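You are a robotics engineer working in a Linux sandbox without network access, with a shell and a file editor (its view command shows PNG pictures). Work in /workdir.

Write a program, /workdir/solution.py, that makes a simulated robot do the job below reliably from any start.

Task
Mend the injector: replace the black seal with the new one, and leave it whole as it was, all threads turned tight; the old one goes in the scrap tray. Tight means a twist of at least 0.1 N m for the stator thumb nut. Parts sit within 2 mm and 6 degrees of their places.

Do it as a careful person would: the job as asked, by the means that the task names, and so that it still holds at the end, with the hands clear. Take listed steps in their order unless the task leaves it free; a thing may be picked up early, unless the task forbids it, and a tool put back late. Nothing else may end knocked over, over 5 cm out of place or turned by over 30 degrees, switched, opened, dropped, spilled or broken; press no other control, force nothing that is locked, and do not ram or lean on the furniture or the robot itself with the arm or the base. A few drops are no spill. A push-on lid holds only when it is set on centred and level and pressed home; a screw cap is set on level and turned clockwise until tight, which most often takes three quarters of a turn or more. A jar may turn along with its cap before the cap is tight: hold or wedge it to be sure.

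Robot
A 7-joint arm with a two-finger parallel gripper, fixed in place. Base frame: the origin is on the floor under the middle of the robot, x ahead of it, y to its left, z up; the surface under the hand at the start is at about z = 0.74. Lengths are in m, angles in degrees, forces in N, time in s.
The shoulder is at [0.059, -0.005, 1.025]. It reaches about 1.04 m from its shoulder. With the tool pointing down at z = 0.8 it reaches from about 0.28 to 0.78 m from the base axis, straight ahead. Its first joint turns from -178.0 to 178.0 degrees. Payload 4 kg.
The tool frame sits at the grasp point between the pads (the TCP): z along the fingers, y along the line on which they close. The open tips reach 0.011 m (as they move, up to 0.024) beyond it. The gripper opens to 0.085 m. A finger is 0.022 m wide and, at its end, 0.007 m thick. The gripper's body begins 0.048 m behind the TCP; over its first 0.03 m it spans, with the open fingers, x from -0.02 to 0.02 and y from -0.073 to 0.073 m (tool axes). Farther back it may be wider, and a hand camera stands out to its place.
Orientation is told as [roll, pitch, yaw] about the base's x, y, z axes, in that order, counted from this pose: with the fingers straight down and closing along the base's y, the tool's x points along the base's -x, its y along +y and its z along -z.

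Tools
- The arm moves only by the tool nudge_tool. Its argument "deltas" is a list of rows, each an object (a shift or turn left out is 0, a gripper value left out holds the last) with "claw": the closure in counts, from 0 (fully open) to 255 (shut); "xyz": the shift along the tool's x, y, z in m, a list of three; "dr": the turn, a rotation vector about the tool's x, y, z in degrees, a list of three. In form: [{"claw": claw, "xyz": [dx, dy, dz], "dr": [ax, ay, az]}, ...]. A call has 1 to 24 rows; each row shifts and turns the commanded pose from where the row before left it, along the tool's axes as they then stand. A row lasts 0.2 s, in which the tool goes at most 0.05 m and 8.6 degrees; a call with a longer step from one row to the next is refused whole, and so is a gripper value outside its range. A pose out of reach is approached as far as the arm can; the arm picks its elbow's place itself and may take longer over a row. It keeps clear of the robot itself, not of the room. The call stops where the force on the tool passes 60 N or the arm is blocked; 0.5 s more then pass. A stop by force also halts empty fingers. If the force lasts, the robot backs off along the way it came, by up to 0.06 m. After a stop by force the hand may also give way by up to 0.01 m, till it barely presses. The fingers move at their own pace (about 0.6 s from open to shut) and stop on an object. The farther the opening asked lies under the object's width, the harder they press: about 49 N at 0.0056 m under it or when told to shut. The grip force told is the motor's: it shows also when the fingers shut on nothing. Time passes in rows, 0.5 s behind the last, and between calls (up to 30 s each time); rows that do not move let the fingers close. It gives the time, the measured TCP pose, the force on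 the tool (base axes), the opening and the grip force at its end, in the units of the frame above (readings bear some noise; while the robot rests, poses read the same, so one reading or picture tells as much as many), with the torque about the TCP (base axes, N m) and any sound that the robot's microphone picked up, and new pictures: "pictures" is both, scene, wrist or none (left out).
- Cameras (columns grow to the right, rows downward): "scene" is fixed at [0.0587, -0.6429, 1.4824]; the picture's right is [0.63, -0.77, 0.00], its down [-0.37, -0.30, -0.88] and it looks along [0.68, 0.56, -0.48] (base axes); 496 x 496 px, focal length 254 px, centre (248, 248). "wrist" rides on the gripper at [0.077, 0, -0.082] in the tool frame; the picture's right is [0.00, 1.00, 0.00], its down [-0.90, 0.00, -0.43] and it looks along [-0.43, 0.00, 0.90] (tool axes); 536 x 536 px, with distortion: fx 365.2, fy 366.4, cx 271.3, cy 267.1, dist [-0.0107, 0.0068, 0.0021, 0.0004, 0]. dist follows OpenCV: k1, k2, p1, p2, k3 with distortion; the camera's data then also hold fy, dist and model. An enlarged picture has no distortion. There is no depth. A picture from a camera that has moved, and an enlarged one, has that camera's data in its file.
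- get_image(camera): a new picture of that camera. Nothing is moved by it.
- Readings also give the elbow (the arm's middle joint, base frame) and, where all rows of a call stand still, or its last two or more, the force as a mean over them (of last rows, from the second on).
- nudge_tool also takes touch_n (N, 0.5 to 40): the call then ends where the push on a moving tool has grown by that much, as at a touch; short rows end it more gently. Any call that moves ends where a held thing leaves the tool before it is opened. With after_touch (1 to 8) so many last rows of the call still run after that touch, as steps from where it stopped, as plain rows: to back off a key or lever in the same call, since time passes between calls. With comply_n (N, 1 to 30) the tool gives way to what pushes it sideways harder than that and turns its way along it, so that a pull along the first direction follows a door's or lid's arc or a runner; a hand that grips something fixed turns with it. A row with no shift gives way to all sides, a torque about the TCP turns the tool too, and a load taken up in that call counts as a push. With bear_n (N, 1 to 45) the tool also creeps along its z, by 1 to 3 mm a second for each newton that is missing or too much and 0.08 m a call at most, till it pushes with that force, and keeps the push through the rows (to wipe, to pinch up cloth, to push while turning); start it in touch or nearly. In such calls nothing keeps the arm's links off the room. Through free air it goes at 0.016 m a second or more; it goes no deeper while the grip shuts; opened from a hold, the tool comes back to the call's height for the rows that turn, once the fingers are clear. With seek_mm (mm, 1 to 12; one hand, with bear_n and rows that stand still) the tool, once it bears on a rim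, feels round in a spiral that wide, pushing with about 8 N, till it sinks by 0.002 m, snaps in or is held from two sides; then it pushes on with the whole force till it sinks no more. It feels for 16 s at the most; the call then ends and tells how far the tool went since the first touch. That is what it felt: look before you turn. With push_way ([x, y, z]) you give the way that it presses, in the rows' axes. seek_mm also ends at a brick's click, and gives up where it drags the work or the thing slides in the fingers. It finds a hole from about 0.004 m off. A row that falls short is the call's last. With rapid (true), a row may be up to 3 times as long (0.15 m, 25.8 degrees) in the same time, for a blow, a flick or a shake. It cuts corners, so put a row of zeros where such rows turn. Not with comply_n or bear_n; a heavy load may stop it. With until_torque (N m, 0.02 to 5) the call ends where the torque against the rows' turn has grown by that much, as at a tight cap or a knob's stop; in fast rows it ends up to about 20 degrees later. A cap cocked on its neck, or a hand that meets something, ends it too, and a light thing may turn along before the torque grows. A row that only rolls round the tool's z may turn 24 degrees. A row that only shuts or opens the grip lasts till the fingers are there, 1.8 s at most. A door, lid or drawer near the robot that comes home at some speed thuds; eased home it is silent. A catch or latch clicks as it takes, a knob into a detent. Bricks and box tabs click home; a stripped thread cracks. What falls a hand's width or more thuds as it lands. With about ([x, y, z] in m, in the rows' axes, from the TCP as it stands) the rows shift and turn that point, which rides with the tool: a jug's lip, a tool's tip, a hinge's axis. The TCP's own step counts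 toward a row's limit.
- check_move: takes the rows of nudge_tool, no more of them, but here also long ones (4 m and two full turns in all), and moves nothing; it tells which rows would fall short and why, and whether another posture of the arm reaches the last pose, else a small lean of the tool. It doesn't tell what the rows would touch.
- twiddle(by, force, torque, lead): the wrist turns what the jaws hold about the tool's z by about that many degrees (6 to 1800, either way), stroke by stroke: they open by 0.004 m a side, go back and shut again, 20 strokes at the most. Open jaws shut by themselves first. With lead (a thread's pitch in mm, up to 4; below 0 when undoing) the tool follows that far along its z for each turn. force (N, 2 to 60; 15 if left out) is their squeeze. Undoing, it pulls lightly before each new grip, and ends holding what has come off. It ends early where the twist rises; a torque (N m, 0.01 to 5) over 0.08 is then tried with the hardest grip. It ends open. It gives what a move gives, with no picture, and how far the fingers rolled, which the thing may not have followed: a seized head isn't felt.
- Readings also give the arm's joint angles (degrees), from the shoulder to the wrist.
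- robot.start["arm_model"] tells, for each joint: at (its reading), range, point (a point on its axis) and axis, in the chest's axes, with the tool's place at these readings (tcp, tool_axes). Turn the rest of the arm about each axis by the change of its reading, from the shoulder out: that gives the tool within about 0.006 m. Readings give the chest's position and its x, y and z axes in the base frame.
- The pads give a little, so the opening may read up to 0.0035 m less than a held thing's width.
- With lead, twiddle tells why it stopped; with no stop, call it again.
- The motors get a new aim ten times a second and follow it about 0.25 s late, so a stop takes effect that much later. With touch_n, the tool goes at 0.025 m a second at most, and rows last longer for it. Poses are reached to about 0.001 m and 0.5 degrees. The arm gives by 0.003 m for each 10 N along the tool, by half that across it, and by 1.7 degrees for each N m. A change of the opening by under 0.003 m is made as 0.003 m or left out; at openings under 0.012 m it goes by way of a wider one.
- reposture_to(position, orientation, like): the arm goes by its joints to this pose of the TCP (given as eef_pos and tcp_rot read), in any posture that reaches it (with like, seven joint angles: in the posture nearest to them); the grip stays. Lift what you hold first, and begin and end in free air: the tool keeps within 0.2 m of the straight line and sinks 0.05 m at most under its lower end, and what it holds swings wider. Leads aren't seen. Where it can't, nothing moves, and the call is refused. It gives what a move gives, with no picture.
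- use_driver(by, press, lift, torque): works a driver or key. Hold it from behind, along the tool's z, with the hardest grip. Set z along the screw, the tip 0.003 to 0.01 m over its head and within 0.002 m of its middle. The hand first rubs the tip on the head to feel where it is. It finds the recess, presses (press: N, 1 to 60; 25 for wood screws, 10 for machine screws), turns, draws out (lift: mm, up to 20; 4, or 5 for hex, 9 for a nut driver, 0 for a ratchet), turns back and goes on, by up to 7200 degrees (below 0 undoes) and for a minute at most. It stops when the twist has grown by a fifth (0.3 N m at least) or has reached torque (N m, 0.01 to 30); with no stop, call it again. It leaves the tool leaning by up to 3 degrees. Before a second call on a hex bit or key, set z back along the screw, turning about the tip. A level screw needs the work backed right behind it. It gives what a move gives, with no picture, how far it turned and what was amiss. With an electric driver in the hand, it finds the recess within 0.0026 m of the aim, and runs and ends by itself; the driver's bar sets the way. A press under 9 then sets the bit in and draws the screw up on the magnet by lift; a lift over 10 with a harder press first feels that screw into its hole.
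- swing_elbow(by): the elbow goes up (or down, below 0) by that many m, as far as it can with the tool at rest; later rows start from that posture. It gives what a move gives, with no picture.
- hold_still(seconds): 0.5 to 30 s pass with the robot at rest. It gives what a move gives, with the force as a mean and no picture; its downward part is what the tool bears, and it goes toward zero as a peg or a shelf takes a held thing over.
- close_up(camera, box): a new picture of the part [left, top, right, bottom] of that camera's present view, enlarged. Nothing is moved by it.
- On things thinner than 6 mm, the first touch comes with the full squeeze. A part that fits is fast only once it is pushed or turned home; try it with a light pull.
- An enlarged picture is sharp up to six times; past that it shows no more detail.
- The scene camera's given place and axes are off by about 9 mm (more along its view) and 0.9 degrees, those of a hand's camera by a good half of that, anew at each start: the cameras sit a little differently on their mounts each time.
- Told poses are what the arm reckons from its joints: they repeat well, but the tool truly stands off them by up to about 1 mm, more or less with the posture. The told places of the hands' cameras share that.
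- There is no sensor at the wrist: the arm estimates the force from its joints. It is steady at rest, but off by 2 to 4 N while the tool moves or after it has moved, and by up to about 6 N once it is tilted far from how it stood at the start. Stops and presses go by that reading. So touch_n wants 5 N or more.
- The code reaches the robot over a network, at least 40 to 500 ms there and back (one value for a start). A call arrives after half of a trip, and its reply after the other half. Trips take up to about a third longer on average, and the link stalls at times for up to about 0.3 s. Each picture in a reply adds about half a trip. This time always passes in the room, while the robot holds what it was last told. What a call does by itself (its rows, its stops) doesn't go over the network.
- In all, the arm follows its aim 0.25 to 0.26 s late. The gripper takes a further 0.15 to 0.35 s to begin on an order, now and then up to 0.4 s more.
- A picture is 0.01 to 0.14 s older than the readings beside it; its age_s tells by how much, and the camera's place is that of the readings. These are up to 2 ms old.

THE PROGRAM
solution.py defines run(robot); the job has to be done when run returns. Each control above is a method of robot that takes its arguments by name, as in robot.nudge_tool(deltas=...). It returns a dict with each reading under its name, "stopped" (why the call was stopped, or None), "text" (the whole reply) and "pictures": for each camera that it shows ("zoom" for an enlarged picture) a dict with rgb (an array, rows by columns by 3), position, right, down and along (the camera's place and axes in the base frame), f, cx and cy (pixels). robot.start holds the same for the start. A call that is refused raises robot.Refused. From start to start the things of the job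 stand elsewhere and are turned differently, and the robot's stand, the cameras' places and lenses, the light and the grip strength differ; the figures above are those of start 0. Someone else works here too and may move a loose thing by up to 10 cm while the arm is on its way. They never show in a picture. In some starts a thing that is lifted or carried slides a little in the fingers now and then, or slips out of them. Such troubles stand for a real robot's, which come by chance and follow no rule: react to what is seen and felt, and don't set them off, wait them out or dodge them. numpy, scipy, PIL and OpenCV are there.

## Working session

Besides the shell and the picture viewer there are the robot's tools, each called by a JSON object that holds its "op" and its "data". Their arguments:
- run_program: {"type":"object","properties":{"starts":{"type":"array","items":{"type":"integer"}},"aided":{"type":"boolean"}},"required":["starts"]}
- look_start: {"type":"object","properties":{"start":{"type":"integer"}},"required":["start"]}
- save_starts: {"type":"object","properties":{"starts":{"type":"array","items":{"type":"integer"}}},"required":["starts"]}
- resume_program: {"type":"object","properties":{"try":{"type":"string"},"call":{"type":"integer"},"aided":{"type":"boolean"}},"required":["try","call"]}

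Start 0 reads:
t: 0.0
eef_pos: [0.4161, -0.1939, 1.1083]
tcp_rot: [0.2, 0.0, -0.2]
contact_force: [0.0, 0.0, 0.0]
wrist_torque: [0.0, 0.0, 0.0]
finger_gap: 0.0851
grasp_force: 0.1
joint angles: [-11.9, 12.7, 22.1, 81.2, -4.9, 87.1, -146.4]
elbow: [0.1521, -0.025, 1.4349]
chest position: [-0.0, 0.0, 1.0248]
chest axes: [[1.0, -0.0004, 0.0], [0.0004, 1.0, 0.0], [0.0, 0.0, 1.0]]
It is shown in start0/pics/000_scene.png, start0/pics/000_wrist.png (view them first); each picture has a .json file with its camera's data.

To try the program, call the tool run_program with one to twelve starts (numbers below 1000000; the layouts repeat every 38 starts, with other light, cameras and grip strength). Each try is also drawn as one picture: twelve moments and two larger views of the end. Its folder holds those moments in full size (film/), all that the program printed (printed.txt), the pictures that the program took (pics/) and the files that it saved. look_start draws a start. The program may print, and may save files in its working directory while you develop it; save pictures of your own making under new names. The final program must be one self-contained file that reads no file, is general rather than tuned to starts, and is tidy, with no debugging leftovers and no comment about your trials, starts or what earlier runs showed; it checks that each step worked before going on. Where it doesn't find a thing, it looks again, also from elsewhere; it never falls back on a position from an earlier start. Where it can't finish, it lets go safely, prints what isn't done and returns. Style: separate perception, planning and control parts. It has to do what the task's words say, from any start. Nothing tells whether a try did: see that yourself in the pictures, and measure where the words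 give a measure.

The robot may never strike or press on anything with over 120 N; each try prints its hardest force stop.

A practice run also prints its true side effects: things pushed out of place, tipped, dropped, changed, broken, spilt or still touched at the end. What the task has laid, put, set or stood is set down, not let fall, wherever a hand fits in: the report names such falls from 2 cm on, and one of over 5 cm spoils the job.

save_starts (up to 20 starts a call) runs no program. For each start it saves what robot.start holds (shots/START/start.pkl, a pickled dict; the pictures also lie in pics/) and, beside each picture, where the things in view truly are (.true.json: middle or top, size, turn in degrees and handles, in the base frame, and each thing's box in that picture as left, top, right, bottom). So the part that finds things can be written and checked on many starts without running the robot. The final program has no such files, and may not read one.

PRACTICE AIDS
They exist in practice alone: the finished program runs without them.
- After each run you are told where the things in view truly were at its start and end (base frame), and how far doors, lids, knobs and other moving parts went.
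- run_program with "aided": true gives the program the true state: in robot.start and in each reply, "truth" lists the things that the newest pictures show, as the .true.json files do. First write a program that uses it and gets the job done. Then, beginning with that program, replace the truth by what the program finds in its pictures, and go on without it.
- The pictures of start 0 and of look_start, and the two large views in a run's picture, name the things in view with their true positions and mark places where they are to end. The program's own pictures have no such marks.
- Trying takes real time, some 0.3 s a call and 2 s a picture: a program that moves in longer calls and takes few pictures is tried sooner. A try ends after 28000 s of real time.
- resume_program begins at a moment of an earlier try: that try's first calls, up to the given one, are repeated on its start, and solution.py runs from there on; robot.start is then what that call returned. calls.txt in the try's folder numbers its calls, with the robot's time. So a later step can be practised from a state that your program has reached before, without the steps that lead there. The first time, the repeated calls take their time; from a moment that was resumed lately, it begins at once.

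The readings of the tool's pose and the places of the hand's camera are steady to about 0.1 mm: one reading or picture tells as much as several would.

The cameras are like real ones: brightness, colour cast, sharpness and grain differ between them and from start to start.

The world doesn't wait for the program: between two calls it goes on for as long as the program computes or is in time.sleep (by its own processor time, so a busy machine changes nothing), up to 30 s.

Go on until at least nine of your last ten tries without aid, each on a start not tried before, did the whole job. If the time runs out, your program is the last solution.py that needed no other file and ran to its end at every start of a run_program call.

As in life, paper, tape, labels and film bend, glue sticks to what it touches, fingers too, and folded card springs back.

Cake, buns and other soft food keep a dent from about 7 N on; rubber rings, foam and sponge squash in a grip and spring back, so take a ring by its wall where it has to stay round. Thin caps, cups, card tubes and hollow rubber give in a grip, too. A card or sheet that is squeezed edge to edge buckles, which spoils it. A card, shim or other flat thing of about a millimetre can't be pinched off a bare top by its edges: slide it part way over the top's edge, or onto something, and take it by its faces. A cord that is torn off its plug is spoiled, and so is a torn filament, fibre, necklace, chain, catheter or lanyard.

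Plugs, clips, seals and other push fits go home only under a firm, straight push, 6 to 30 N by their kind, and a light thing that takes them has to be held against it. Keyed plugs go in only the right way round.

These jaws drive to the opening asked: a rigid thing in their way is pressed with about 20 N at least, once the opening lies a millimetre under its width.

```bash
cd /workdir; ls -laR . | head -50; cat start0/pics/*.json; nproc; free -g; python3 -V
```

```text
.:
total 16
drwxr-xr-x  4 agent agent 4096 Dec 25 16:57 .
drwxr-xr-x 22 root  root  4096 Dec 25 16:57 ..
drwxr-xr-x  2 agent agent 4096 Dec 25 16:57 pics
drwxr-xr-x  3 agent agent 4096 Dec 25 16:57 start0

./pics:
total 8
drwxr-xr-x 2 agent agent 4096 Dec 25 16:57 .
drwxr-xr-x 4 agent agent 4096 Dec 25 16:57 ..

./start0:
total 12
drwxr-xr-x 3 agent agent 4096 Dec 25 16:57 .
drwxr-xr-x 4 agent agent 4096 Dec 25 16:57 ..
drwxr-xr-x 2 agent agent 4096 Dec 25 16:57 pics

./start0/pics:
total 664
drwxr-xr-x 2 agent agent   4096 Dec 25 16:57 .
drwxr-xr-x 3 agent agent   4096 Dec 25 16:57 ..
-rw-r--r-- 1 agent agent    197 Jan  1  1970 000_scene.json
-rw-r--r-- 1 agent agent 371083 Jan  1  1970 000_scene.png
-rw-r--r-- 1 agent agent    273 Jan  1  1970 000_wrist.json
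-rw-r--r-- 1 agent agent 290557 Jan  1  1970 000_wrist.png
{"position": [0.0587, -0.6429, 1.4824], "right": [0.6332, -0.774, 0.0], "down": [-0.3684, -0.3014, -0.8794], "along": [0.6807, 0.5569, -0.476], "f": 253.8, "cx": 248.0, "cy": 248.0, "age_s": 0.033}{"position": [0.3392, -0.1926, 1.1901], "right": [0.0023, 1.0, 0.0033], "down": [0.9032, -0.0035, 0.4292], "along": [0.4292, 0.002, -0.9032], "f": 365.2, "cx": 271.3, "cy": 267.1, "fy": 366.4, "dist": [-0.0107, 0.0068, 0.0021, 0.0004, 0], "model": "radial", "age_s": 0.048}2
               total        used        free      shared  buff/cache   available
Mem:               3           0           3           0           0           3
Swap:              0           0           0
Python 3.13.15
```

View /workdir/start0/pics/000_scene.png

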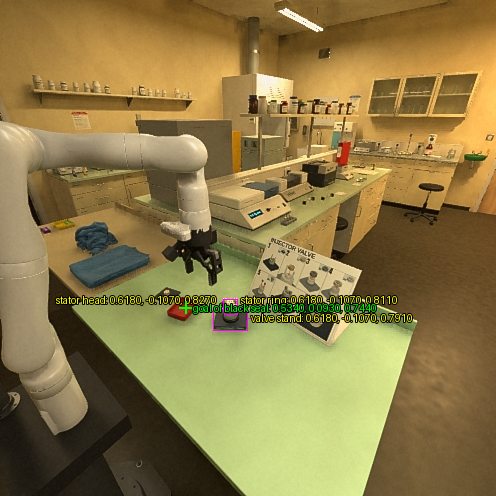

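View /workdir/start0/pics/000_wrist.png

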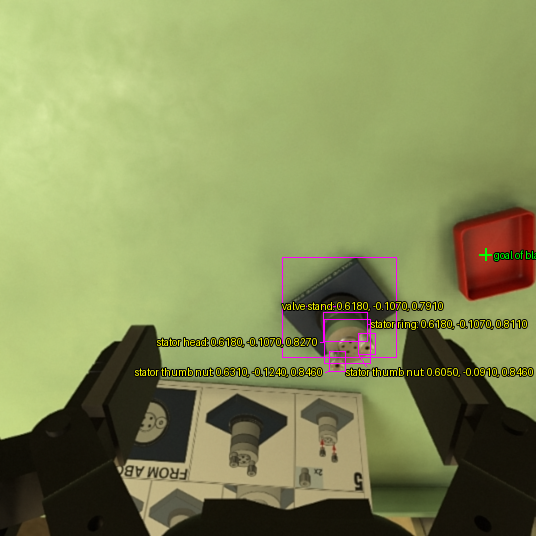

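{"op": "save_starts", "data": {"starts": [0,1,2,3,4,5,6,7,8,9,10,11]}}

```text
shots/0: start.pkl, pics/000_scene.true.json, pics/000_wrist.true.json
shots/1: start.pkl, pics/000_scene.true.json, pics/000_wrist.true.json
shots/2: start.pkl, pics/000_scene.true.json, pics/000_wrist.true.json
shots/3: start.pkl, pics/000_scene.true.json, pics/000_wrist.true.json
shots/4: start.pkl, pics/000_scene.true.json, pics/000_wrist.true.json
shots/5: start.pkl, pics/000_scene.true.json, pics/000_wrist.true.json
shots/6: start.pkl, pics/000_scene.true.json, pics/000_wrist.true.json
shots/7: start.pkl, pics/000_scene.true.json, pics/000_wrist.true.json
shots/8: start.pkl, pics/000_scene.true.json, pics/000_wrist.true.json
shots/9: start.pkl, pics/000_scene.true.json, pics/000_wrist.true.json
shots/10: start.pkl, pics/000_scene.true.json, pics/000_wrist.true.json
shots/11: start.pkl, pics/000_scene.true.json, pics/000_wrist.true.json
```

{"op": "look_start", "data": {"start": 1}}

```text
t: 0.0
eef_pos: [0.2572, 0.3813, 1.0698]
tcp_rot: [0.1, 0.0, -0.1]
contact_force: [0.0, 0.0, 0.0]
wrist_torque: [0.0, 0.0, 0.0]
finger_gap: 0.0851
grasp_force: 0.1
joint angles: [60.4, 16.5, -2.9, 82.5, 0.8, 81.0, 116.6]
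elbow: [0.1229, 0.101, 1.4278]
chest position: [0.0001, -0.0, 1.0249]
chest axes: [[1.0, 0.0, 0.0], [0.0, 1.0, 0.0], [0.0, 0.0, 1.0]]
pictures: runs/002_start1/pics/000_scene.png, runs/002_start1/pics/000_wrist.png
```

```bash
cd /workdir; cat shots/0/pics/*.true.json; echo; ls shots/0/pics; python3 -c "
import pickle,pprint
d=pickle.load(open('shots/0/start.pkl','rb'))
for k,v in d.items():
    if k=='pictures':
        for c,p in v.items(): print(c,{a:(b if a!='rgb' else b.shape) for a,b in p.items()})
    else: print(k, v)
"; pip list 2>/dev/null
```

```text
{"time_s": 0.0, "things": [{"name": "valve stand", "centre": [0.618, -0.107, 0.791], "size": [0.13, 0.1, 0.103], "yaw": -52.0, "tilt": 0, "foot_top_z": [0.74, 0.843], "box": [213, 309, 247, 330]}, {"name": "stator ring", "centre": [0.618, -0.107, 0.811], "size": [0.055, 0.055, 0.018], "yaw": -52.0, "tilt": 0, "foot_top_z": [0.802, 0.82], "box": [224, 308, 237, 314]}, {"name": "stator head", "centre": [0.618, -0.107, 0.827], "size": [0.055, 0.055, 0.02], "yaw": -52.0, "tilt": 0, "foot_top_z": [0.817, 0.838], "box": [223, 299, 237, 311]}, {"name": "stator thumb nut", "centre": [0.605, -0.091, 0.846], "size": [0.017, 0.017, 0.022], "yaw": -52.0, "tilt": 0, "foot_top_z": [0.835, 0.857]}, {"name": "stator thumb nut", "centre": [0.631, -0.124, 0.846], "size": [0.017, 0.017, 0.022], "yaw": -52.0, "tilt": 0, "foot_top_z": [0.835, 0.857]}, {"name": "scrap", "top": [0.534, 0.093, 0.744], "size": [0.104, 0.084], "yaw": -164.0}]}{"time_s": 0.0, "things": [{"name": "valve stand", "centre": [0.618, -0.107, 0.791], "size": [0.13, 0.1, 0.103], "yaw": -52.0, "tilt": 0, "foot_top_z": [0.74, 0.843], "box": [282, 257, 396, 357]}, {"name": "stator ring", "centre": [0.618, -0.107, 0.811], "size": [0.055, 0.055, 0.018], "yaw": -52.0,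 "tilt": 0, "foot_top_z": [0.802, 0.82], "box": [323, 312, 367, 341]}, {"name": "stator head", "centre": [0.618, -0.107, 0.827], "size": [0.055, 0.055, 0.02], "yaw": -52.0, "tilt": 0, "foot_top_z": [0.817, 0.838], "box": [324, 319, 370, 363]}, {"name": "stator thumb nut", "centre": [0.605, -0.091, 0.846], "size": [0.017, 0.017, 0.022], "yaw": -52.0, "tilt": 0, "foot_top_z": [0.835, 0.857], "box": [358, 333, 375, 354]}, {"name": "stator thumb nut", "centre": [0.631, -0.124, 0.846], "size": [0.017, 0.017, 0.022], "yaw": -52.0, "tilt": 0, "foot_top_z": [0.835, 0.857], "box": [329, 351, 345, 371]}, {"name": "scrap", "top": [0.534, 0.093, 0.744], "size": [0.104, 0.084], "yaw": -164.0}]}
000_scene.json
000_scene.png
000_scene.true.json
000_wrist.json
000_wrist.png
000_wrist.true.json
stopped None
text t: 0.0
eef_pos: [0.4161, -0.1939, 1.1083]
tcp_rot: [0.2, 0.0, -0.2]
contact_force: [0.0, 0.0, 0.0]
wrist_torque: [0.0, 0.0, 0.0]
finger_gap: 0.0851
grasp_force: 0.1
joint angles: [-11.9, 12.7, 22.1, 81.2, -4.9, 87.1, -146.4]
elbow: [0.1521, -0.025, 1.4349]
chest position: [-0.0, 0.0, 1.0248]
chest axes: [[1.0, -0.0004, 0.0], [0.0004, 1.0, 0.0], [0.0, 0.0, 1.0]]
t 0.0
eef_pos [0.4161, -0.1939, 1.1083]
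tcp_rot [0.2, 0.0, -0.2]
contact_force [0.0, 0.0, 0.0]
wrist_torque [0.0, 0.0, 0.0]
finger_gap 0.0851
grasp_force 0.1
joint angles [-11.9, 12.7, 22.1, 81.2, -4.9, 87.1, -146.4]
elbow [0.1521, -0.025, 1.4349]
chest position [-0.0, 0.0, 1.0248]
chest axes [[1.0, -0.0004, 0.0], [0.0004, 1.0, 0.0], [0.0, 0.0, 1.0]]
scene {'position': array([ 0.0587, -0.6429,  1.4824]), 'right': array([ 0.6332, -0.774 ,  0.    ]), 'down': array([-0.3684, -0.3014, -0.8794]), 'along': array([ 0.6807,  0.5569, -0.476 ]), 'f': 253.8, 'cx': 248.0, 'cy': 248.0, 'age_s': 0.033, 'rgb': (496, 496, 3)}
wrist {'position': array([ 0.3392, -0.1926,  1.1901]), 'right': array([0.0023, 1.    , 0.0033]), 'down': array([ 0.9032, -0.0035,  0.4292]), 'along': array([ 0.4292,  0.002 , -0.9032]), 'f': 365.2, 'cx': 271.3, 'cy': 267.1, 'fy': 366.4, 'dist': array([-0.0107,  0.0068,  0.0021,  0.0004,  0.    ]), 'model': 'radial', 'age_s': 0.048, 'rgb': (536, 536, 3)}
arm_model {'at': [-11.94, 12.72, 22.12, 81.18, -4.89, 87.12, -146.37], 'range': [[-175.0, 175.0], [-126.0, 126.0], [-175.0, 175.0], [2.0, 145.0], [-175.0, 175.0], [-117.0, 117.0], [-175.0, 175.0]], 'point': [[0.06, 0.0, -0.1284], [0.0589, -0.0053, 0.0], [0.1029, -0.0211, 0.2052], [0.1517, -0.0254, 0.4099], [0.3282, -0.1359, 0.3985], [0.4162, -0.1946, 0.393], [0.4163, -0.194, 0.2256]], 'axis': [[0.0, 0.0, 1.0], [0.2068, 0.9784, 0.0], [-0.2154, 0.0455, -0.9755], [0.5509, 0.8304, -0.0829], [-0.8298, 0.5557, 0.0519], [0.5565, 0.8308, 0.0022], [0.0002, -0.0027, 1.0]], 'slides': [False, False, False, False, False, False, False], 'tcp': [0.4162, -0.1936, 0.0835], 'tool_axes': [[-1.0, 0.0032, 0.0002], [0.0032, 1.0, 0.0027], [-0.0002, 0.0027, -1.0]]}
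```

View /workdir/runs/002_start1/pics/000_scene.png

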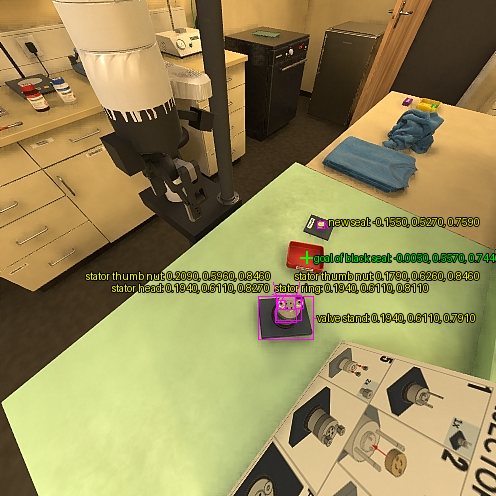

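View /workdir/runs/002_start1/pics/000_wrist.png

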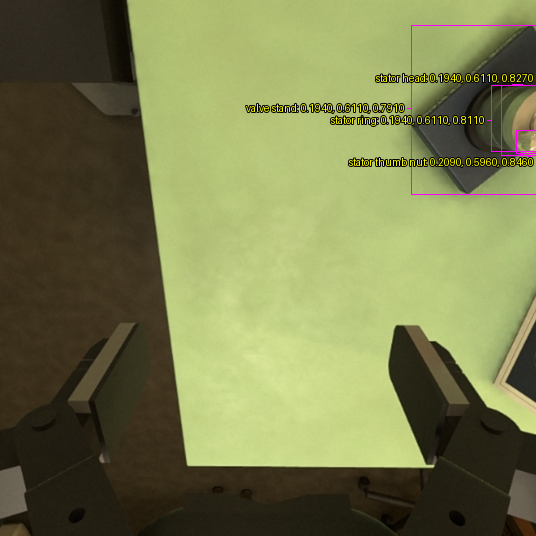

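{"op": "save_starts", "data": {"starts": [12,13,14,15,16,17,18,19,20,21,22,23,24,25,26,27,28,29,30,31]}}

```text
shots/12: start.pkl, pics/000_scene.true.json, pics/000_wrist.true.json
shots/13: start.pkl, pics/000_scene.true.json, pics/000_wrist.true.json
shots/14: start.pkl, pics/000_scene.true.json, pics/000_wrist.true.json
shots/15: start.pkl, pics/000_scene.true.json, pics/000_wrist.true.json
shots/16: start.pkl, pics/000_scene.true.json, pics/000_wrist.true.json
shots/17: start.pkl, pics/000_scene.true.json, pics/000_wrist.true.json
shots/18: start.pkl, pics/000_scene.true.json, pics/000_wrist.true.json
shots/19: start.pkl, pics/000_scene.true.json, pics/000_wrist.true.json
shots/20: start.pkl, pics/000_scene.true.json, pics/000_wrist.true.json
shots/21: start.pkl, pics/000_scene.true.json, pics/000_wrist.true.json
shots/22: start.pkl, pics/000_scene.true.json, pics/000_wrist.true.json
shots/23: start.pkl, pics/000_scene.true.json, pics/000_wrist.true.json
shots/24: start.pkl, pics/000_scene.true.json, pics/000_wrist.true.json
shots/25: start.pkl, pics/000_scene.true.json, pics/000_wrist.true.json
shots/26: start.pkl, pics/000_scene.true.json, pics/000_wrist.true.json
shots/27: start.pkl, pics/000_scene.true.json, pics/000_wrist.true.json
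shots/28: start.pkl, pics/000_scene.true.json, pics/000_wrist.true.json
shots/29: start.pkl, pics/000_scene.true.json, pics/000_wrist.true.json
shots/30: start.pkl, pics/000_scene.true.json, pics/000_wrist.true.json
shots/31: start.pkl, pics/000_scene.true.json, pics/000_wrist.true.json
```

```bash
cd /workdir; mkdir -p dev; cat > dev/survey.py <<'E'
import pickle,json,glob,numpy as np,cv2,sys
ims=[];ws=[]
ids=sorted(int(p.split('/')[1]) for p in glob.glob('shots/*/start.pkl'))
for s in ids:
    d=pickle.load(open(f'shots/{s}/start.pkl','rb'))
    th={}
    for c in ('scene','wrist'):
        for t in json.load(open(f'shots/{s}/pics/000_{c}.true.json'))['things']:
            th.setdefault(t['name'],set()).add((tuple(t.get('centre',t.get('top'))),t['yaw'],tuple(t['size'])))
    print(s,'eef',d['eef_pos'],d['tcp_rot'],'j',d['joint angles'],'cam',d['pictures']['scene']['position'],d['pictures']['scene']['f'],d['pictures']['wrist']['f'],d['pictures']['wrist']['rgb'].shape)
    for k,v in th.items(): print('    ',k,v)
    ims.append(cv2.resize(d['pictures']['scene']['rgb'],(496,496))); ws.append(cv2.resize(d['pictures']['wrist']['rgb'],(496,496)))
for n,l in (('s',ims),('w',ws)):
  for k in range(0,len(l),12):
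    a=l[k:k+12]; a+= [np.zeros_like(a[0])]*(12-len(a))
    cv2.imwrite(f'dev/m{n}{k//12}.png',np.vstack([np.hstack(a[i:i+4]) for i in range(0,12,4)])[...,::-1])
E
python3 dev/survey.py | head -120
```

```text
0 eef [0.4161, -0.1939, 1.1083] [0.2, 0.0, -0.2] j [-11.9, 12.7, 22.1, 81.2, -4.9, 87.1, -146.4] cam [ 0.0587 -0.6429  1.4824] 253.8 365.2 (536, 536, 3)
     valve stand {((0.618, -0.107, 0.791), -52.0, (0.13, 0.1, 0.103))}
     stator ring {((0.618, -0.107, 0.811), -52.0, (0.055, 0.055, 0.018))}
     stator head {((0.618, -0.107, 0.827), -52.0, (0.055, 0.055, 0.02))}
     stator thumb nut {((0.631, -0.124, 0.846), -52.0, (0.017, 0.017, 0.022)), ((0.605, -0.091, 0.846), -52.0, (0.017, 0.017, 0.022))}
     scrap {((0.534, 0.093, 0.744), -164.0, (0.104, 0.084))}
1 eef [0.2572, 0.3813, 1.0698] [0.1, 0.0, -0.1] j [60.4, 16.5, -2.9, 82.5, 0.8, 81.0, 116.6] cam [0.3944 0.6453 1.3181] 205.3 365.2 (536, 536, 3)
     valve stand {((0.194, 0.611, 0.791), -46.0, (0.13, 0.1, 0.103))}
     new seal {((-0.155, 0.527, 0.759), 12.0, (0.025, 0.025, 0.009))}
     stator ring {((0.194, 0.611, 0.811), -46.0, (0.055, 0.055, 0.018))}
     stator head {((0.194, 0.611, 0.827), -46.0, (0.055, 0.055, 0.02))}
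     stator thumb nut {((0.209, 0.596, 0.846), -46.0, (0.017, 0.017, 0.022)), ((0.179, 0.626, 0.846), -46.0, (0.017, 0.017, 0.022))}
     scrap {((-0.005, 0.557, 0.744), 118.0, (0.104, 0.084))}
2 eef [0.4209, 0.1356, 1.0782] [0.0, 0.0, 0.0] j [-21.3, 17.8, -56.5, 87.7, 14.9, 82.5, 144.1] cam [ 0.0512 -0.4901  1.4806] 212.3 365.2 (536, 536, 3)
     valve stand {((0.626, 0.189, 0.791), -50.0, (0.13, 0.1, 0.103))}
     stator ring {((0.626, 0.189, 0.811), -50.0, (0.055, 0.055, 0.018))}
     stator head {((0.626, 0.189, 0.827), -50.0, (0.055, 0.055, 0.02))}
     stator thumb nut {((0.639, 0.173, 0.846), -50.0, (0.017, 0.017, 0.022)), ((0.613, 0.205, 0.846), -50.0, (0.017, 0.017, 0.022))}
     scrap {((0.531, 0.405, 0.744), 179.0, (0.104, 0.084))}
     scrap tray {((0.531, 0.405, 0.754), 179.0, (0.11, 0.09, 0.028))}
3 eef [0.5145, 0.1296, 1.1015] [0.0, -0.1, 0.0] j [-9.2, 27.7, -44.2, 67.6, 19.0, 91.6, 149.0] cam [0.2213 0.6425 1.4778] 222.6 365.2 (536, 536, 3)
     valve stand {((0.494, 0.333, 0.791), -88.0, (0.13, 0.1, 0.103))}
     new seal {((0.26, 0.568, 0.759), -41.0, (0.025, 0.025, 0.009))}
     stator ring {((0.494, 0.333, 0.811), -88.0, (0.055, 0.055, 0.018))}
     stator head {((0.494, 0.333, 0.827), -88.0, (0.055, 0.055, 0.02))}
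     stator thumb nut {((0.494, 0.312, 0.846), -88.0, (0.017, 0.017, 0.022)), ((0.493, 0.354, 0.846), -88.0, (0.017, 0.017, 0.022))}
     scrap {((0.412, 0.502, 0.744), -37.0, (0.104, 0.084))}
4 eef [0.0132, 0.4598, 1.0235] [0.0, 0.0, 0.0] j [95.1, 22.1, -0.9, 82.9, 0.3, 74.9, 84.0] cam [0.2193 0.6458 1.4764] 240.2 365.2 (536, 536, 3)
     valve stand {((0.226, 0.603, 0.791), -51.0, (0.13, 0.1, 0.103))}
     new seal {((-0.134, 0.532, 0.759), -25.0, (0.025, 0.025, 0.009))}
     stator ring {((0.226, 0.603, 0.811), -51.0, (0.055, 0.055, 0.018))}
     stator head {((0.226, 0.603, 0.827), -51.0, (0.055, 0.055, 0.02))}
     stator thumb nut {((0.239, 0.587, 0.846), -51.0, (0.017, 0.017, 0.022)), ((0.213, 0.619, 0.846), -51.0, (0.017, 0.017, 0.022))}
     scrap {((0.004, 0.503, 0.744), -3.0, (0.104, 0.084))}
     scrap tray {((0.004, 0.503, 0.754), -3.0, (0.11, 0.09, 0.028))}
     seal board {((-0.134, 0.532, 0.747), -25.0, (0.09, 0.09, 0.015))}
5 eef [0.1579, 0.342, 1.1088] [0.1, 0.0, -0.1] j [73.4, 5.7, -0.4, 88.9, 0.0, 85.3, 106.1] cam [0.221  0.6419 1.3182] 201.1 365.2 (536, 536, 3)
     valve stand {((0.597, 0.343, 0.791), -45.0, (0.13, 0.1, 0.103))}
     new seal {((0.368, 0.605, 0.759), -7.0, (0.025, 0.025, 0.009))}
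     stator ring {((0.597, 0.343, 0.811), -45.0, (0.055, 0.055, 0.018))}
     stator head {((0.597, 0.343, 0.827), -45.0, (0.055, 0.055, 0.02))}
     stator thumb nut {((0.582, 0.358, 0.846), -45.0, (0.017, 0.017, 0.022)), ((0.611, 0.328, 0.846), -45.0, (0.017, 0.017, 0.022))}
     scrap {((0.49, 0.504, 0.744), -39.0, (0.104, 0.084))}
6 eef [0.1201, 0.4439, 1.049] [0.0, 0.0, 0.0] j [79.2, 19.6, -4.1, 82.0, 1.4, 78.4, 96.7] cam [0.3942 0.4971 1.3175] 166.2 365.2 (536, 536, 3)
     valve stand {((0.518, 0.266, 0.791), -61.0, (0.13, 0.1, 0.103))}
     new seal {((0.272, 0.52, 0.759), -45.0, (0.025, 0.025, 0.009))}
     stator ring {((0.518, 0.266, 0.811), -61.0, (0.055, 0.055, 0.018))}
     stator head {((0.518, 0.266, 0.827), -61.0, (0.055, 0.055, 0.02))}
     stator thumb nut {((0.529, 0.248, 0.846), -61.0, (0.017, 0.017, 0.022)), ((0.508, 0.284, 0.846), -61.0, (0.017, 0.017, 0.022))}
     scrap {((0.47, 0.454, 0.744), 37.0, (0.104, 0.084))}
     seal board {((0.272, 0.52, 0.747), -45.0, (0.09, 0.09, 0.015))}
7 eef [0.2664, 0.4183, 1.05] [0.0, 0.0, 0.0] j [66.1, 21.8, 3.8, 78.4, -1.4, 79.8, 117.7] cam [0.2234 0.646  1.4769] 253.6 365.2 (536, 536, 3)
     valve stand {((0.607, 0.356, 0.791), -29.0, (0.13, 0.1, 0.103))}
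     new seal {((0.361, 0.495, 0.759), -43.0, (0.025, 0.025, 0.009))}
     stator ring {((0.607, 0.356, 0.811), -29.0, (0.055, 0.055, 0.018))}
     stator head {((0.607, 0.356, 0.827), -29.0, (0.055, 0.055, 0.02))}
     stator thumb nut {((0.589, 0.366, 0.846), -29.0, (0.017, 0.017, 0.022)), ((0.625, 0.345, 0.846), -29.0, (0.017, 0.017, 0.022))}
     scrap {((0.423, 0.384, 0.744), 61.0, (0.104, 0.084))}
     seal board {((0.361, 0.495, 0.747), -43.0, (0.09, 0.09, 0.015))}
     scrap tray {((0.423, 0.384, 0.754), 61.0, (0.11, 0.09, 0.028))}
8 eef [0.1394, 0.4382, 1.0523] [0.0, 0.0, 0.0] j [76.3, 19.2, -4.6, 82.1, 1.5, 78.9, 99.0] cam [0.3981 0.6425 1.3179] 199.9 365.2 (536, 536, 3)
     valve stand {((0.586, 0.348, 0.791), -9.0, (0.13, 0.1, 0.103))}
     new seal {((0.233, 0.569, 0.759), -35.0, (0.025, 0.025, 0.009))}
     stator ring {((0.586, 0.348, 0.811), -9.0, (0.055, 0.055, 0.018))}
     stator head {((0.586, 0.348, 0.827), -9.0, (0.055, 0.055, 0.02))}
     stator thumb nut {((0.607, 0.344, 0.846), -9.0, (0.017, 0.017, 0.022)), ((0.566, 0.351, 0.846), -9.0, (0.017, 0.017, 0.022))}
     scrap {((0.363, 0.479, 0.744), -53.0, (0.104, 0.084))}
     seal board {((0.233, 0.569, 0.747), -35.0, (0.09, 0.09, 0.015))}
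     scrap tray {((0.363, 0.479, 0.754), -53.0, (0.11, 0.09, 0.028))}
9 eef [0.2233, 0.4018, 1.082] [0.0, 0.0, 0.0] j [66.1, 16.9, -2.2, 79.7, 0.6, 83.4, 111.7] cam [ 0.2217 -0.6392  1.322 ] 225.5 365.2 (536, 536, 3)
     valve stand {((0.649, 0.239, 0.791), -84.0, (0.13, 0.1, 0.103))}
     new seal {((0.436, 0.53, 0.759), -29.0, (0.025, 0.025, 0.009))}
     stator ring {((0.649, 0.239, 0.811), -84.0, (0.055, 0.055, 0.018))}
     stator head {((0.649, 0.239, 0.827), -84.0, (0.055, 0.055, 0.02))}
     stator thumb nut {((0.647, 0.26, 0.846), -84.0, (0.017, 0.017, 0.022)), ((0.652, 0.218, 0.846), -84.0, (0.017, 0.017, 0.022))}
     scrap {((0.539, 0.454, 0.744), -128.0, (0.104, 0.084))}
     seal board {((0.436, 0.53, 0.747), -29.0, (0.09, 0.09, 0.015))}
10 eef [0.4576, -0.0468, 1.0878] [0.0, -0.1, 0.0] j [121.0, -43.4, 78.1, 86.6, 43.2, 100.6, 142.5] cam [0.2232 0.6437 1.4779] 199.2 365.2 (536, 536, 3)
     valve stand {((0.582, 0.381, 0.791), -28.0, (0.13, 0.1, 0.103))}
     new seal {((0.306, 0.71, 0.759), -66.0, (0.025, 0.025, 0.009))}
     stator ring {((0.582, 0.381, 0.811), -28.0, (0.055, 0.055, 0.018))}
     stator head {((0.582, 0.381, 0.827), -28.0, (0.055, 0.055, 0.02))}
     scrap {((0.454, 0.576, 0.744), 151.0, (0.104, 0.084))}
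11 eef [0.521, -0.0432, 1.0274] [0.0, 0.0, -0.1] j [-45.5, 50.0, -89.7, 80.6, 50.4, 95.8, 142.7] cam [0.2239 0.4948 1.4775] 186.5 365.2 (536, 536, 3)
     valve stand {((0.635, 0.309, 0.791), -78.0, (0.13, 0.1, 0.103))}
     new seal {((0.235, 0.544, 0.759), -73.0, (0.025, 0.025, 0.009))}
     stator ring {((0.635, 0.309, 0.811), -78.0, (0.055, 0.055, 0.018))}
     stator head {((0.635, 0.309, 0.827), -78.0, (0.055, 0.055, 0.02))}
     scrap {((0.392, 0.457, 0.744), -23.0, (0.104, 0.084))}
12 eef [0.4587, -0.1265, 1.1093] [0.0, -0.1, 0.0] j [6.1, 15.1, 32.7, 79.1, -8.1, 88.0, -154.0] cam [0.0581 0.6433 1.3213] 232.4 365.2 (536, 536, 3)
     valve stand {((0.625, 0.221, 0.791), -59.0, (0.13, 0.1, 0.103))}
     new seal {((0.441, 0.548, 0.759), -35.0, (0.025, 0.025, 0.009))}
     stator ring {((0.625, 0.221, 0.811), -59.0, (0.055, 0.055, 0.018))}
     stator head {((0.625, 0.221, 0.827), -59.0, (0.055, 0.055, 0.02))}
     scrap {((0.565, 0.463, 0.744), -66.0, (0.104, 0.084))}
13 eef [0.5067, -0.1957, 1.0485] [0.0, 0.0, -0.1] j [-2.8, 26.8, 34.8, 74.9, -15.0, 82.9, -143.6] cam [0.2214 0.4925 1.3183] 166.2 365.2 (536, 536, 3)
     valve stand {((0.53, 0.16, 0.791), -112.0, (0.13, 0.1, 0.103))}
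     new seal {((0.306, 0.543, 0.759), -15.0, (0.025, 0.025, 0.009))}
     stator ring {((0.53, 0.16, 0.811), -112.0, (0.055, 0.055, 0.018))}
     stator head {((0.53, 0.16, 0.827), -112.0, (0.055, 0.055, 0.02))}
     scrap {((0.446, 0.409, 0.744), 36.0, (0.104, 0.084))}
14 eef [0.4807, -0.1587, 1.058] [0.0, 0.0, 0.0] j [9.4, 22.8, 45.8, 81.6, -16.2, 82.4, -143.7] cam [ 0.228  -0.495   1.4799] 196.9 365.2 (536, 536, 3)
     valve stand {((0.599, -0.344, 0.791), -146.0, (0.13, 0.1, 0.103))}
     new seal {((0.517, 0.069, 0.759), -80.0, (0.025, 0.025, 0.009))}
     stator ring {((0.599, -0.344, 0.811), -146.0, (0.055, 0.055, 0.018))}
     stator head {((0.599, -0.344, 0.827), -146.0, (0.055, 0.055, 0.02))}
     stator thumb nut {((0.617, -0.332, 0.846), -146.0, (0.017, 0.017, 0.022)), ((0.582, -0.356, 0.846), -146.0, (0.017, 0.017, 0.022))}
     scrap {((0.501, -0.1, 0.744), -99.0, (0.104, 0.084))}
     scrap tray {((0.501, -0.1, 0.754), -99.0, (0.11, 0.09, 0.028))}
     seal board {((0.517, 0.069, 0.747), -80.0, (0.09, 0.09, 0.015))}
15 eef [0.4267, -0.1539, 1.0978] [0.0, 0.0, 0.1] j [4.5, 12.4, 35.4, 84.8, -7.2, 85.1, -149.1] cam [0.2234 0.493  1.4784] 229.1 365.2 (536, 536, 3)
     valve stand {((0.66, 0.233, 0.791), -64.0, (0.13, 0.1, 0.103))}
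     new seal {((0.455, 0.5, 0.759), -73.0, (0.025, 0.025, 0.009))}
     stator ring {((0.66, 0.233, 0.811), -64.0, (0.055, 0.055, 0.018))}
     stator head {((0.66, 0.233, 0.827), -64.0, (0.055, 0.055, 0.02))}
     stator thumb nut {((0.669, 0.214, 0.846), -64.0, (0.017, 0.017, 0.022)), ((0.651, 0.252, 0.846), -64.0, (0.017, 0.017, 0.022))}
     scrap {((0.58, 0.399, 0.744), -102.0, (0.104, 0.084))}
16 eef [0.4356, 0.1464, 1.0907] [0.0, 0.0, 0.0] j [-22.1, 23.6, -65.3, 82.5, 21.3, 87.3, 137.7] cam [0.2265 0.4945 1.319 ] 181.0 365.2 (536, 536, 3)
     valve stand {((0.574, 0.319, 0.791), -55.0, (0.13, 0.1, 0.103))}
     new seal {((0.332, 0.56, 0.759), -66.0, (0.025, 0.025, 0.009))}Exception ignored on flushing sys.stdout:
BrokenPipeError: [Errno 32] Broken pipe
```

{"op": "save_starts", "data": {"starts": [32,33,34,35,36,37]}}

```text
shots/32: start.pkl, pics/000_scene.true.json, pics/000_wrist.true.json
shots/33: start.pkl, pics/000_scene.true.json, pics/000_wrist.true.json
shots/34: start.pkl, pics/000_scene.true.json, pics/000_wrist.true.json
shots/35: start.pkl, pics/000_scene.true.json, pics/000_wrist.true.json
shots/36: start.pkl, pics/000_scene.true.json, pics/000_wrist.true.json
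shots/37: start.pkl, pics/000_scene.true.json, pics/000_wrist.true.json
```

```bash
cd /workdir; python3 dev/survey.py > dev/survey.txt; python3 - <<'E'
import pickle,json,glob,numpy as np
for s in range(38):
    d=pickle.load(open(f'shots/{s}/start.pkl','rb'))
    th={}
    for c in ('scene','wrist'):
        for t in json.load(open(f'shots/{s}/pics/000_{c}.true.json'))['things']:
            th[t['name']]=(t.get('centre',t.get('top')),t['yaw'])
    def f(n):
        if n not in th: return '   -   '
        p,y=th[n]; return f'({p[0]:.2f},{p[1]:.2f},{p[2]:.3f} r{np.hypot(p[0],p[1]):.2f} a{np.degrees(np.arctan2(p[1],p[0])):.0f} y{y:.0f})'
    print(s,'V',f('valve stand'),'S',f('new seal'),'T',f('scrap'),'eef',np.round(d['eef_pos'][:2],2), set(th)-{'valve stand','new seal','scrap','stator ring','stator head','stator thumb nut','scrap tray','seal board'})
E
```

```text
0 V (0.62,-0.11,0.791 r0.63 a-10 y-52) S    -    T (0.53,0.09,0.744 r0.54 a10 y-164) eef [ 0.42 -0.19] set()
1 V (0.19,0.61,0.791 r0.64 a72 y-46) S (-0.15,0.53,0.759 r0.55 a106 y12) T (-0.01,0.56,0.744 r0.56 a91 y118) eef [0.26 0.38] set()
2 V (0.63,0.19,0.791 r0.65 a17 y-50) S    -    T (0.53,0.41,0.744 r0.67 a37 y179) eef [0.42 0.14] set()
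3 V (0.49,0.33,0.791 r0.60 a34 y-88) S (0.26,0.57,0.759 r0.62 a65 y-41) T (0.41,0.50,0.744 r0.65 a51 y-37) eef [0.51 0.13] set()
4 V (0.23,0.60,0.791 r0.64 a69 y-51) S (-0.13,0.53,0.759 r0.55 a104 y-25) T (0.00,0.50,0.744 r0.50 a90 y-3) eef [0.01 0.46] set()
5 V (0.60,0.34,0.791 r0.69 a30 y-45) S (0.37,0.60,0.759 r0.71 a59 y-7) T (0.49,0.50,0.744 r0.70 a46 y-39) eef [0.16 0.34] set()
6 V (0.52,0.27,0.791 r0.58 a27 y-61) S (0.27,0.52,0.759 r0.59 a62 y-45) T (0.47,0.45,0.744 r0.65 a44 y37) eef [0.12 0.44] set()
7 V (0.61,0.36,0.791 r0.70 a30 y-29) S (0.36,0.49,0.759 r0.61 a54 y-43) T (0.42,0.38,0.744 r0.57 a42 y61) eef [0.27 0.42] set()
8 V (0.59,0.35,0.791 r0.68 a31 y-9) S (0.23,0.57,0.759 r0.61 a68 y-35) T (0.36,0.48,0.744 r0.60 a53 y-53) eef [0.14 0.44] set()
9 V (0.65,0.24,0.791 r0.69 a20 y-84) S (0.44,0.53,0.759 r0.69 a51 y-29) T (0.54,0.45,0.744 r0.70 a40 y-128) eef [0.22 0.4 ] set()
10 V (0.58,0.38,0.791 r0.70 a33 y-28) S (0.31,0.71,0.759 r0.77 a67 y-66) T (0.45,0.58,0.744 r0.73 a52 y151) eef [ 0.46 -0.05] set()
11 V (0.64,0.31,0.791 r0.71 a26 y-78) S (0.23,0.54,0.759 r0.59 a67 y-73) T (0.39,0.46,0.744 r0.60 a49 y-23) eef [ 0.52 -0.04] set()
12 V (0.62,0.22,0.791 r0.66 a19 y-59) S (0.44,0.55,0.759 r0.70 a51 y-35) T (0.56,0.46,0.744 r0.73 a39 y-66) eef [ 0.46 -0.13] set()
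13 V (0.53,0.16,0.791 r0.55 a17 y-112) S (0.31,0.54,0.759 r0.62 a61 y-15) T (0.45,0.41,0.744 r0.61 a43 y36) eef [ 0.51 -0.2 ] set()
14 V (0.60,-0.34,0.791 r0.69 a-30 y-146) S (0.52,0.07,0.759 r0.52 a8 y-80) T (0.50,-0.10,0.744 r0.51 a-11 y-99) eef [ 0.48 -0.16] set()
15 V (0.66,0.23,0.791 r0.70 a19 y-64) S (0.46,0.50,0.759 r0.68 a48 y-73) T (0.58,0.40,0.744 r0.70 a35 y-102) eef [ 0.43 -0.15] set()
16 V (0.57,0.32,0.791 r0.66 a29 y-55) S (0.33,0.56,0.759 r0.65 a59 y-66) T (0.45,0.48,0.744 r0.66 a47 y-159) eef [0.44 0.15] set()
17 V (0.67,0.26,0.791 r0.72 a21 y-80) S (0.41,0.51,0.759 r0.65 a52 y-34) T (0.55,0.42,0.744 r0.69 a38 y142) eef [ 0.48 -0.17] set()
18 V (0.55,0.33,0.791 r0.64 a31 y-92) S (0.28,0.55,0.759 r0.61 a63 y-26) T (0.40,0.43,0.744 r0.59 a47 y132) eef [ 0.47 -0.07] set()
19 V (0.65,0.30,0.791 r0.72 a25 y-45) S (0.33,0.58,0.759 r0.67 a61 y-15) T (0.50,0.51,0.744 r0.72 a46 y-64) eef [0.14 0.44] set()
20 V (0.63,0.39,0.791 r0.74 a32 y-41) S (0.34,0.65,0.759 r0.74 a63 y-61) T (0.41,0.50,0.744 r0.65 a50 y160) eef [0.18 0.33] set()
21 V (0.69,0.26,0.791 r0.74 a21 y-86) S    -    T (0.49,0.43,0.744 r0.65 a41 y81) eef [0.46 0.29] set()
22 V (0.60,0.39,0.791 r0.71 a33 y-40) S    -    T (0.53,0.54,0.744 r0.75 a46 y137) eef [0.32 0.33] set()
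23 V (0.61,0.18,0.791 r0.64 a17 y-5) S (0.33,0.46,0.759 r0.56 a55 y-65) T (0.44,0.34,0.744 r0.56 a37 y-65) eef [ 0.51 -0.18] set()
24 V (0.57,0.41,0.791 r0.70 a35 y-5) S (0.31,0.63,0.759 r0.70 a64 y-63) T (0.41,0.50,0.744 r0.65 a51 y-56) eef [0.45 0.06] set()
25 V (0.66,0.35,0.791 r0.75 a28 y12) S (0.34,0.52,0.759 r0.62 a57 y-34) T (0.52,0.43,0.744 r0.67 a40 y-107) eef [0.18 0.33] set()
26 V (0.29,0.53,0.791 r0.61 a61 y-81) S (-0.14,0.49,0.759 r0.51 a106 y-8) T (-0.00,0.56,0.744 r0.56 a90 y142) eef [0.11 0.36] set()
27 V (0.44,0.28,0.791 r0.52 a32 y-39) S    -    T (0.40,0.46,0.744 r0.60 a49 y147) eef [0.45 0.08] set()
28 V (0.57,0.33,0.791 r0.66 a30 y-15) S (0.34,0.59,0.759 r0.68 a60 y-34) T (0.47,0.52,0.744 r0.70 a48 y149) eef [0.33 0.37] set()
29 V (0.55,0.35,0.791 r0.66 a33 y-73) S    -    T (0.43,0.46,0.744 r0.63 a47 y-156) eef [ 0.48 -0.01] set()
30 V (0.55,0.41,0.791 r0.68 a37 y-74) S (0.40,0.67,0.759 r0.78 a59 y-34) T (0.50,0.58,0.744 r0.76 a49 y-46) eef [0.45 0.07] set()
31 V (0.54,0.26,0.791 r0.60 a26 y-24) S    -    T (0.46,0.43,0.744 r0.63 a43 y-74) eef [ 0.48 -0.11] set()
32 V (0.15,0.46,0.791 r0.48 a72 y5) S (-0.14,0.51,0.759 r0.53 a105 y-26) T (0.00,0.51,0.744 r0.51 a90 y-91) eef [0.38 0.3 ] set()
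33 V (0.24,0.46,0.791 r0.52 a62 y60) S (-0.13,0.56,0.759 r0.57 a103 y17) T (0.03,0.52,0.744 r0.52 a87 y36) eef [0.35 0.3 ] set()
34 V (0.63,0.34,0.791 r0.72 a28 y-73) S (0.33,0.52,0.759 r0.61 a58 y-36) T (0.45,0.45,0.744 r0.64 a45 y-56) eef [0.13 0.35] set()
35 V (0.65,0.35,0.791 r0.73 a28 y-108) S (0.37,0.62,0.759 r0.72 a59 y-54) T (0.54,0.48,0.744 r0.72 a42 y173) eef [0.13 0.35] set()
36 V (0.71,0.27,0.791 r0.76 a21 y-2) S (0.42,0.42,0.759 r0.59 a45 y-47) T (0.54,0.33,0.744 r0.63 a32 y115) eef [0.26 0.38] set()
37 V (0.15,0.40,0.791 r0.42 a70 y-22) S (-0.17,0.57,0.759 r0.60 a107 y-4) T (0.01,0.54,0.744 r0.54 a89 y5) eef [0.27 0.42] set()
```

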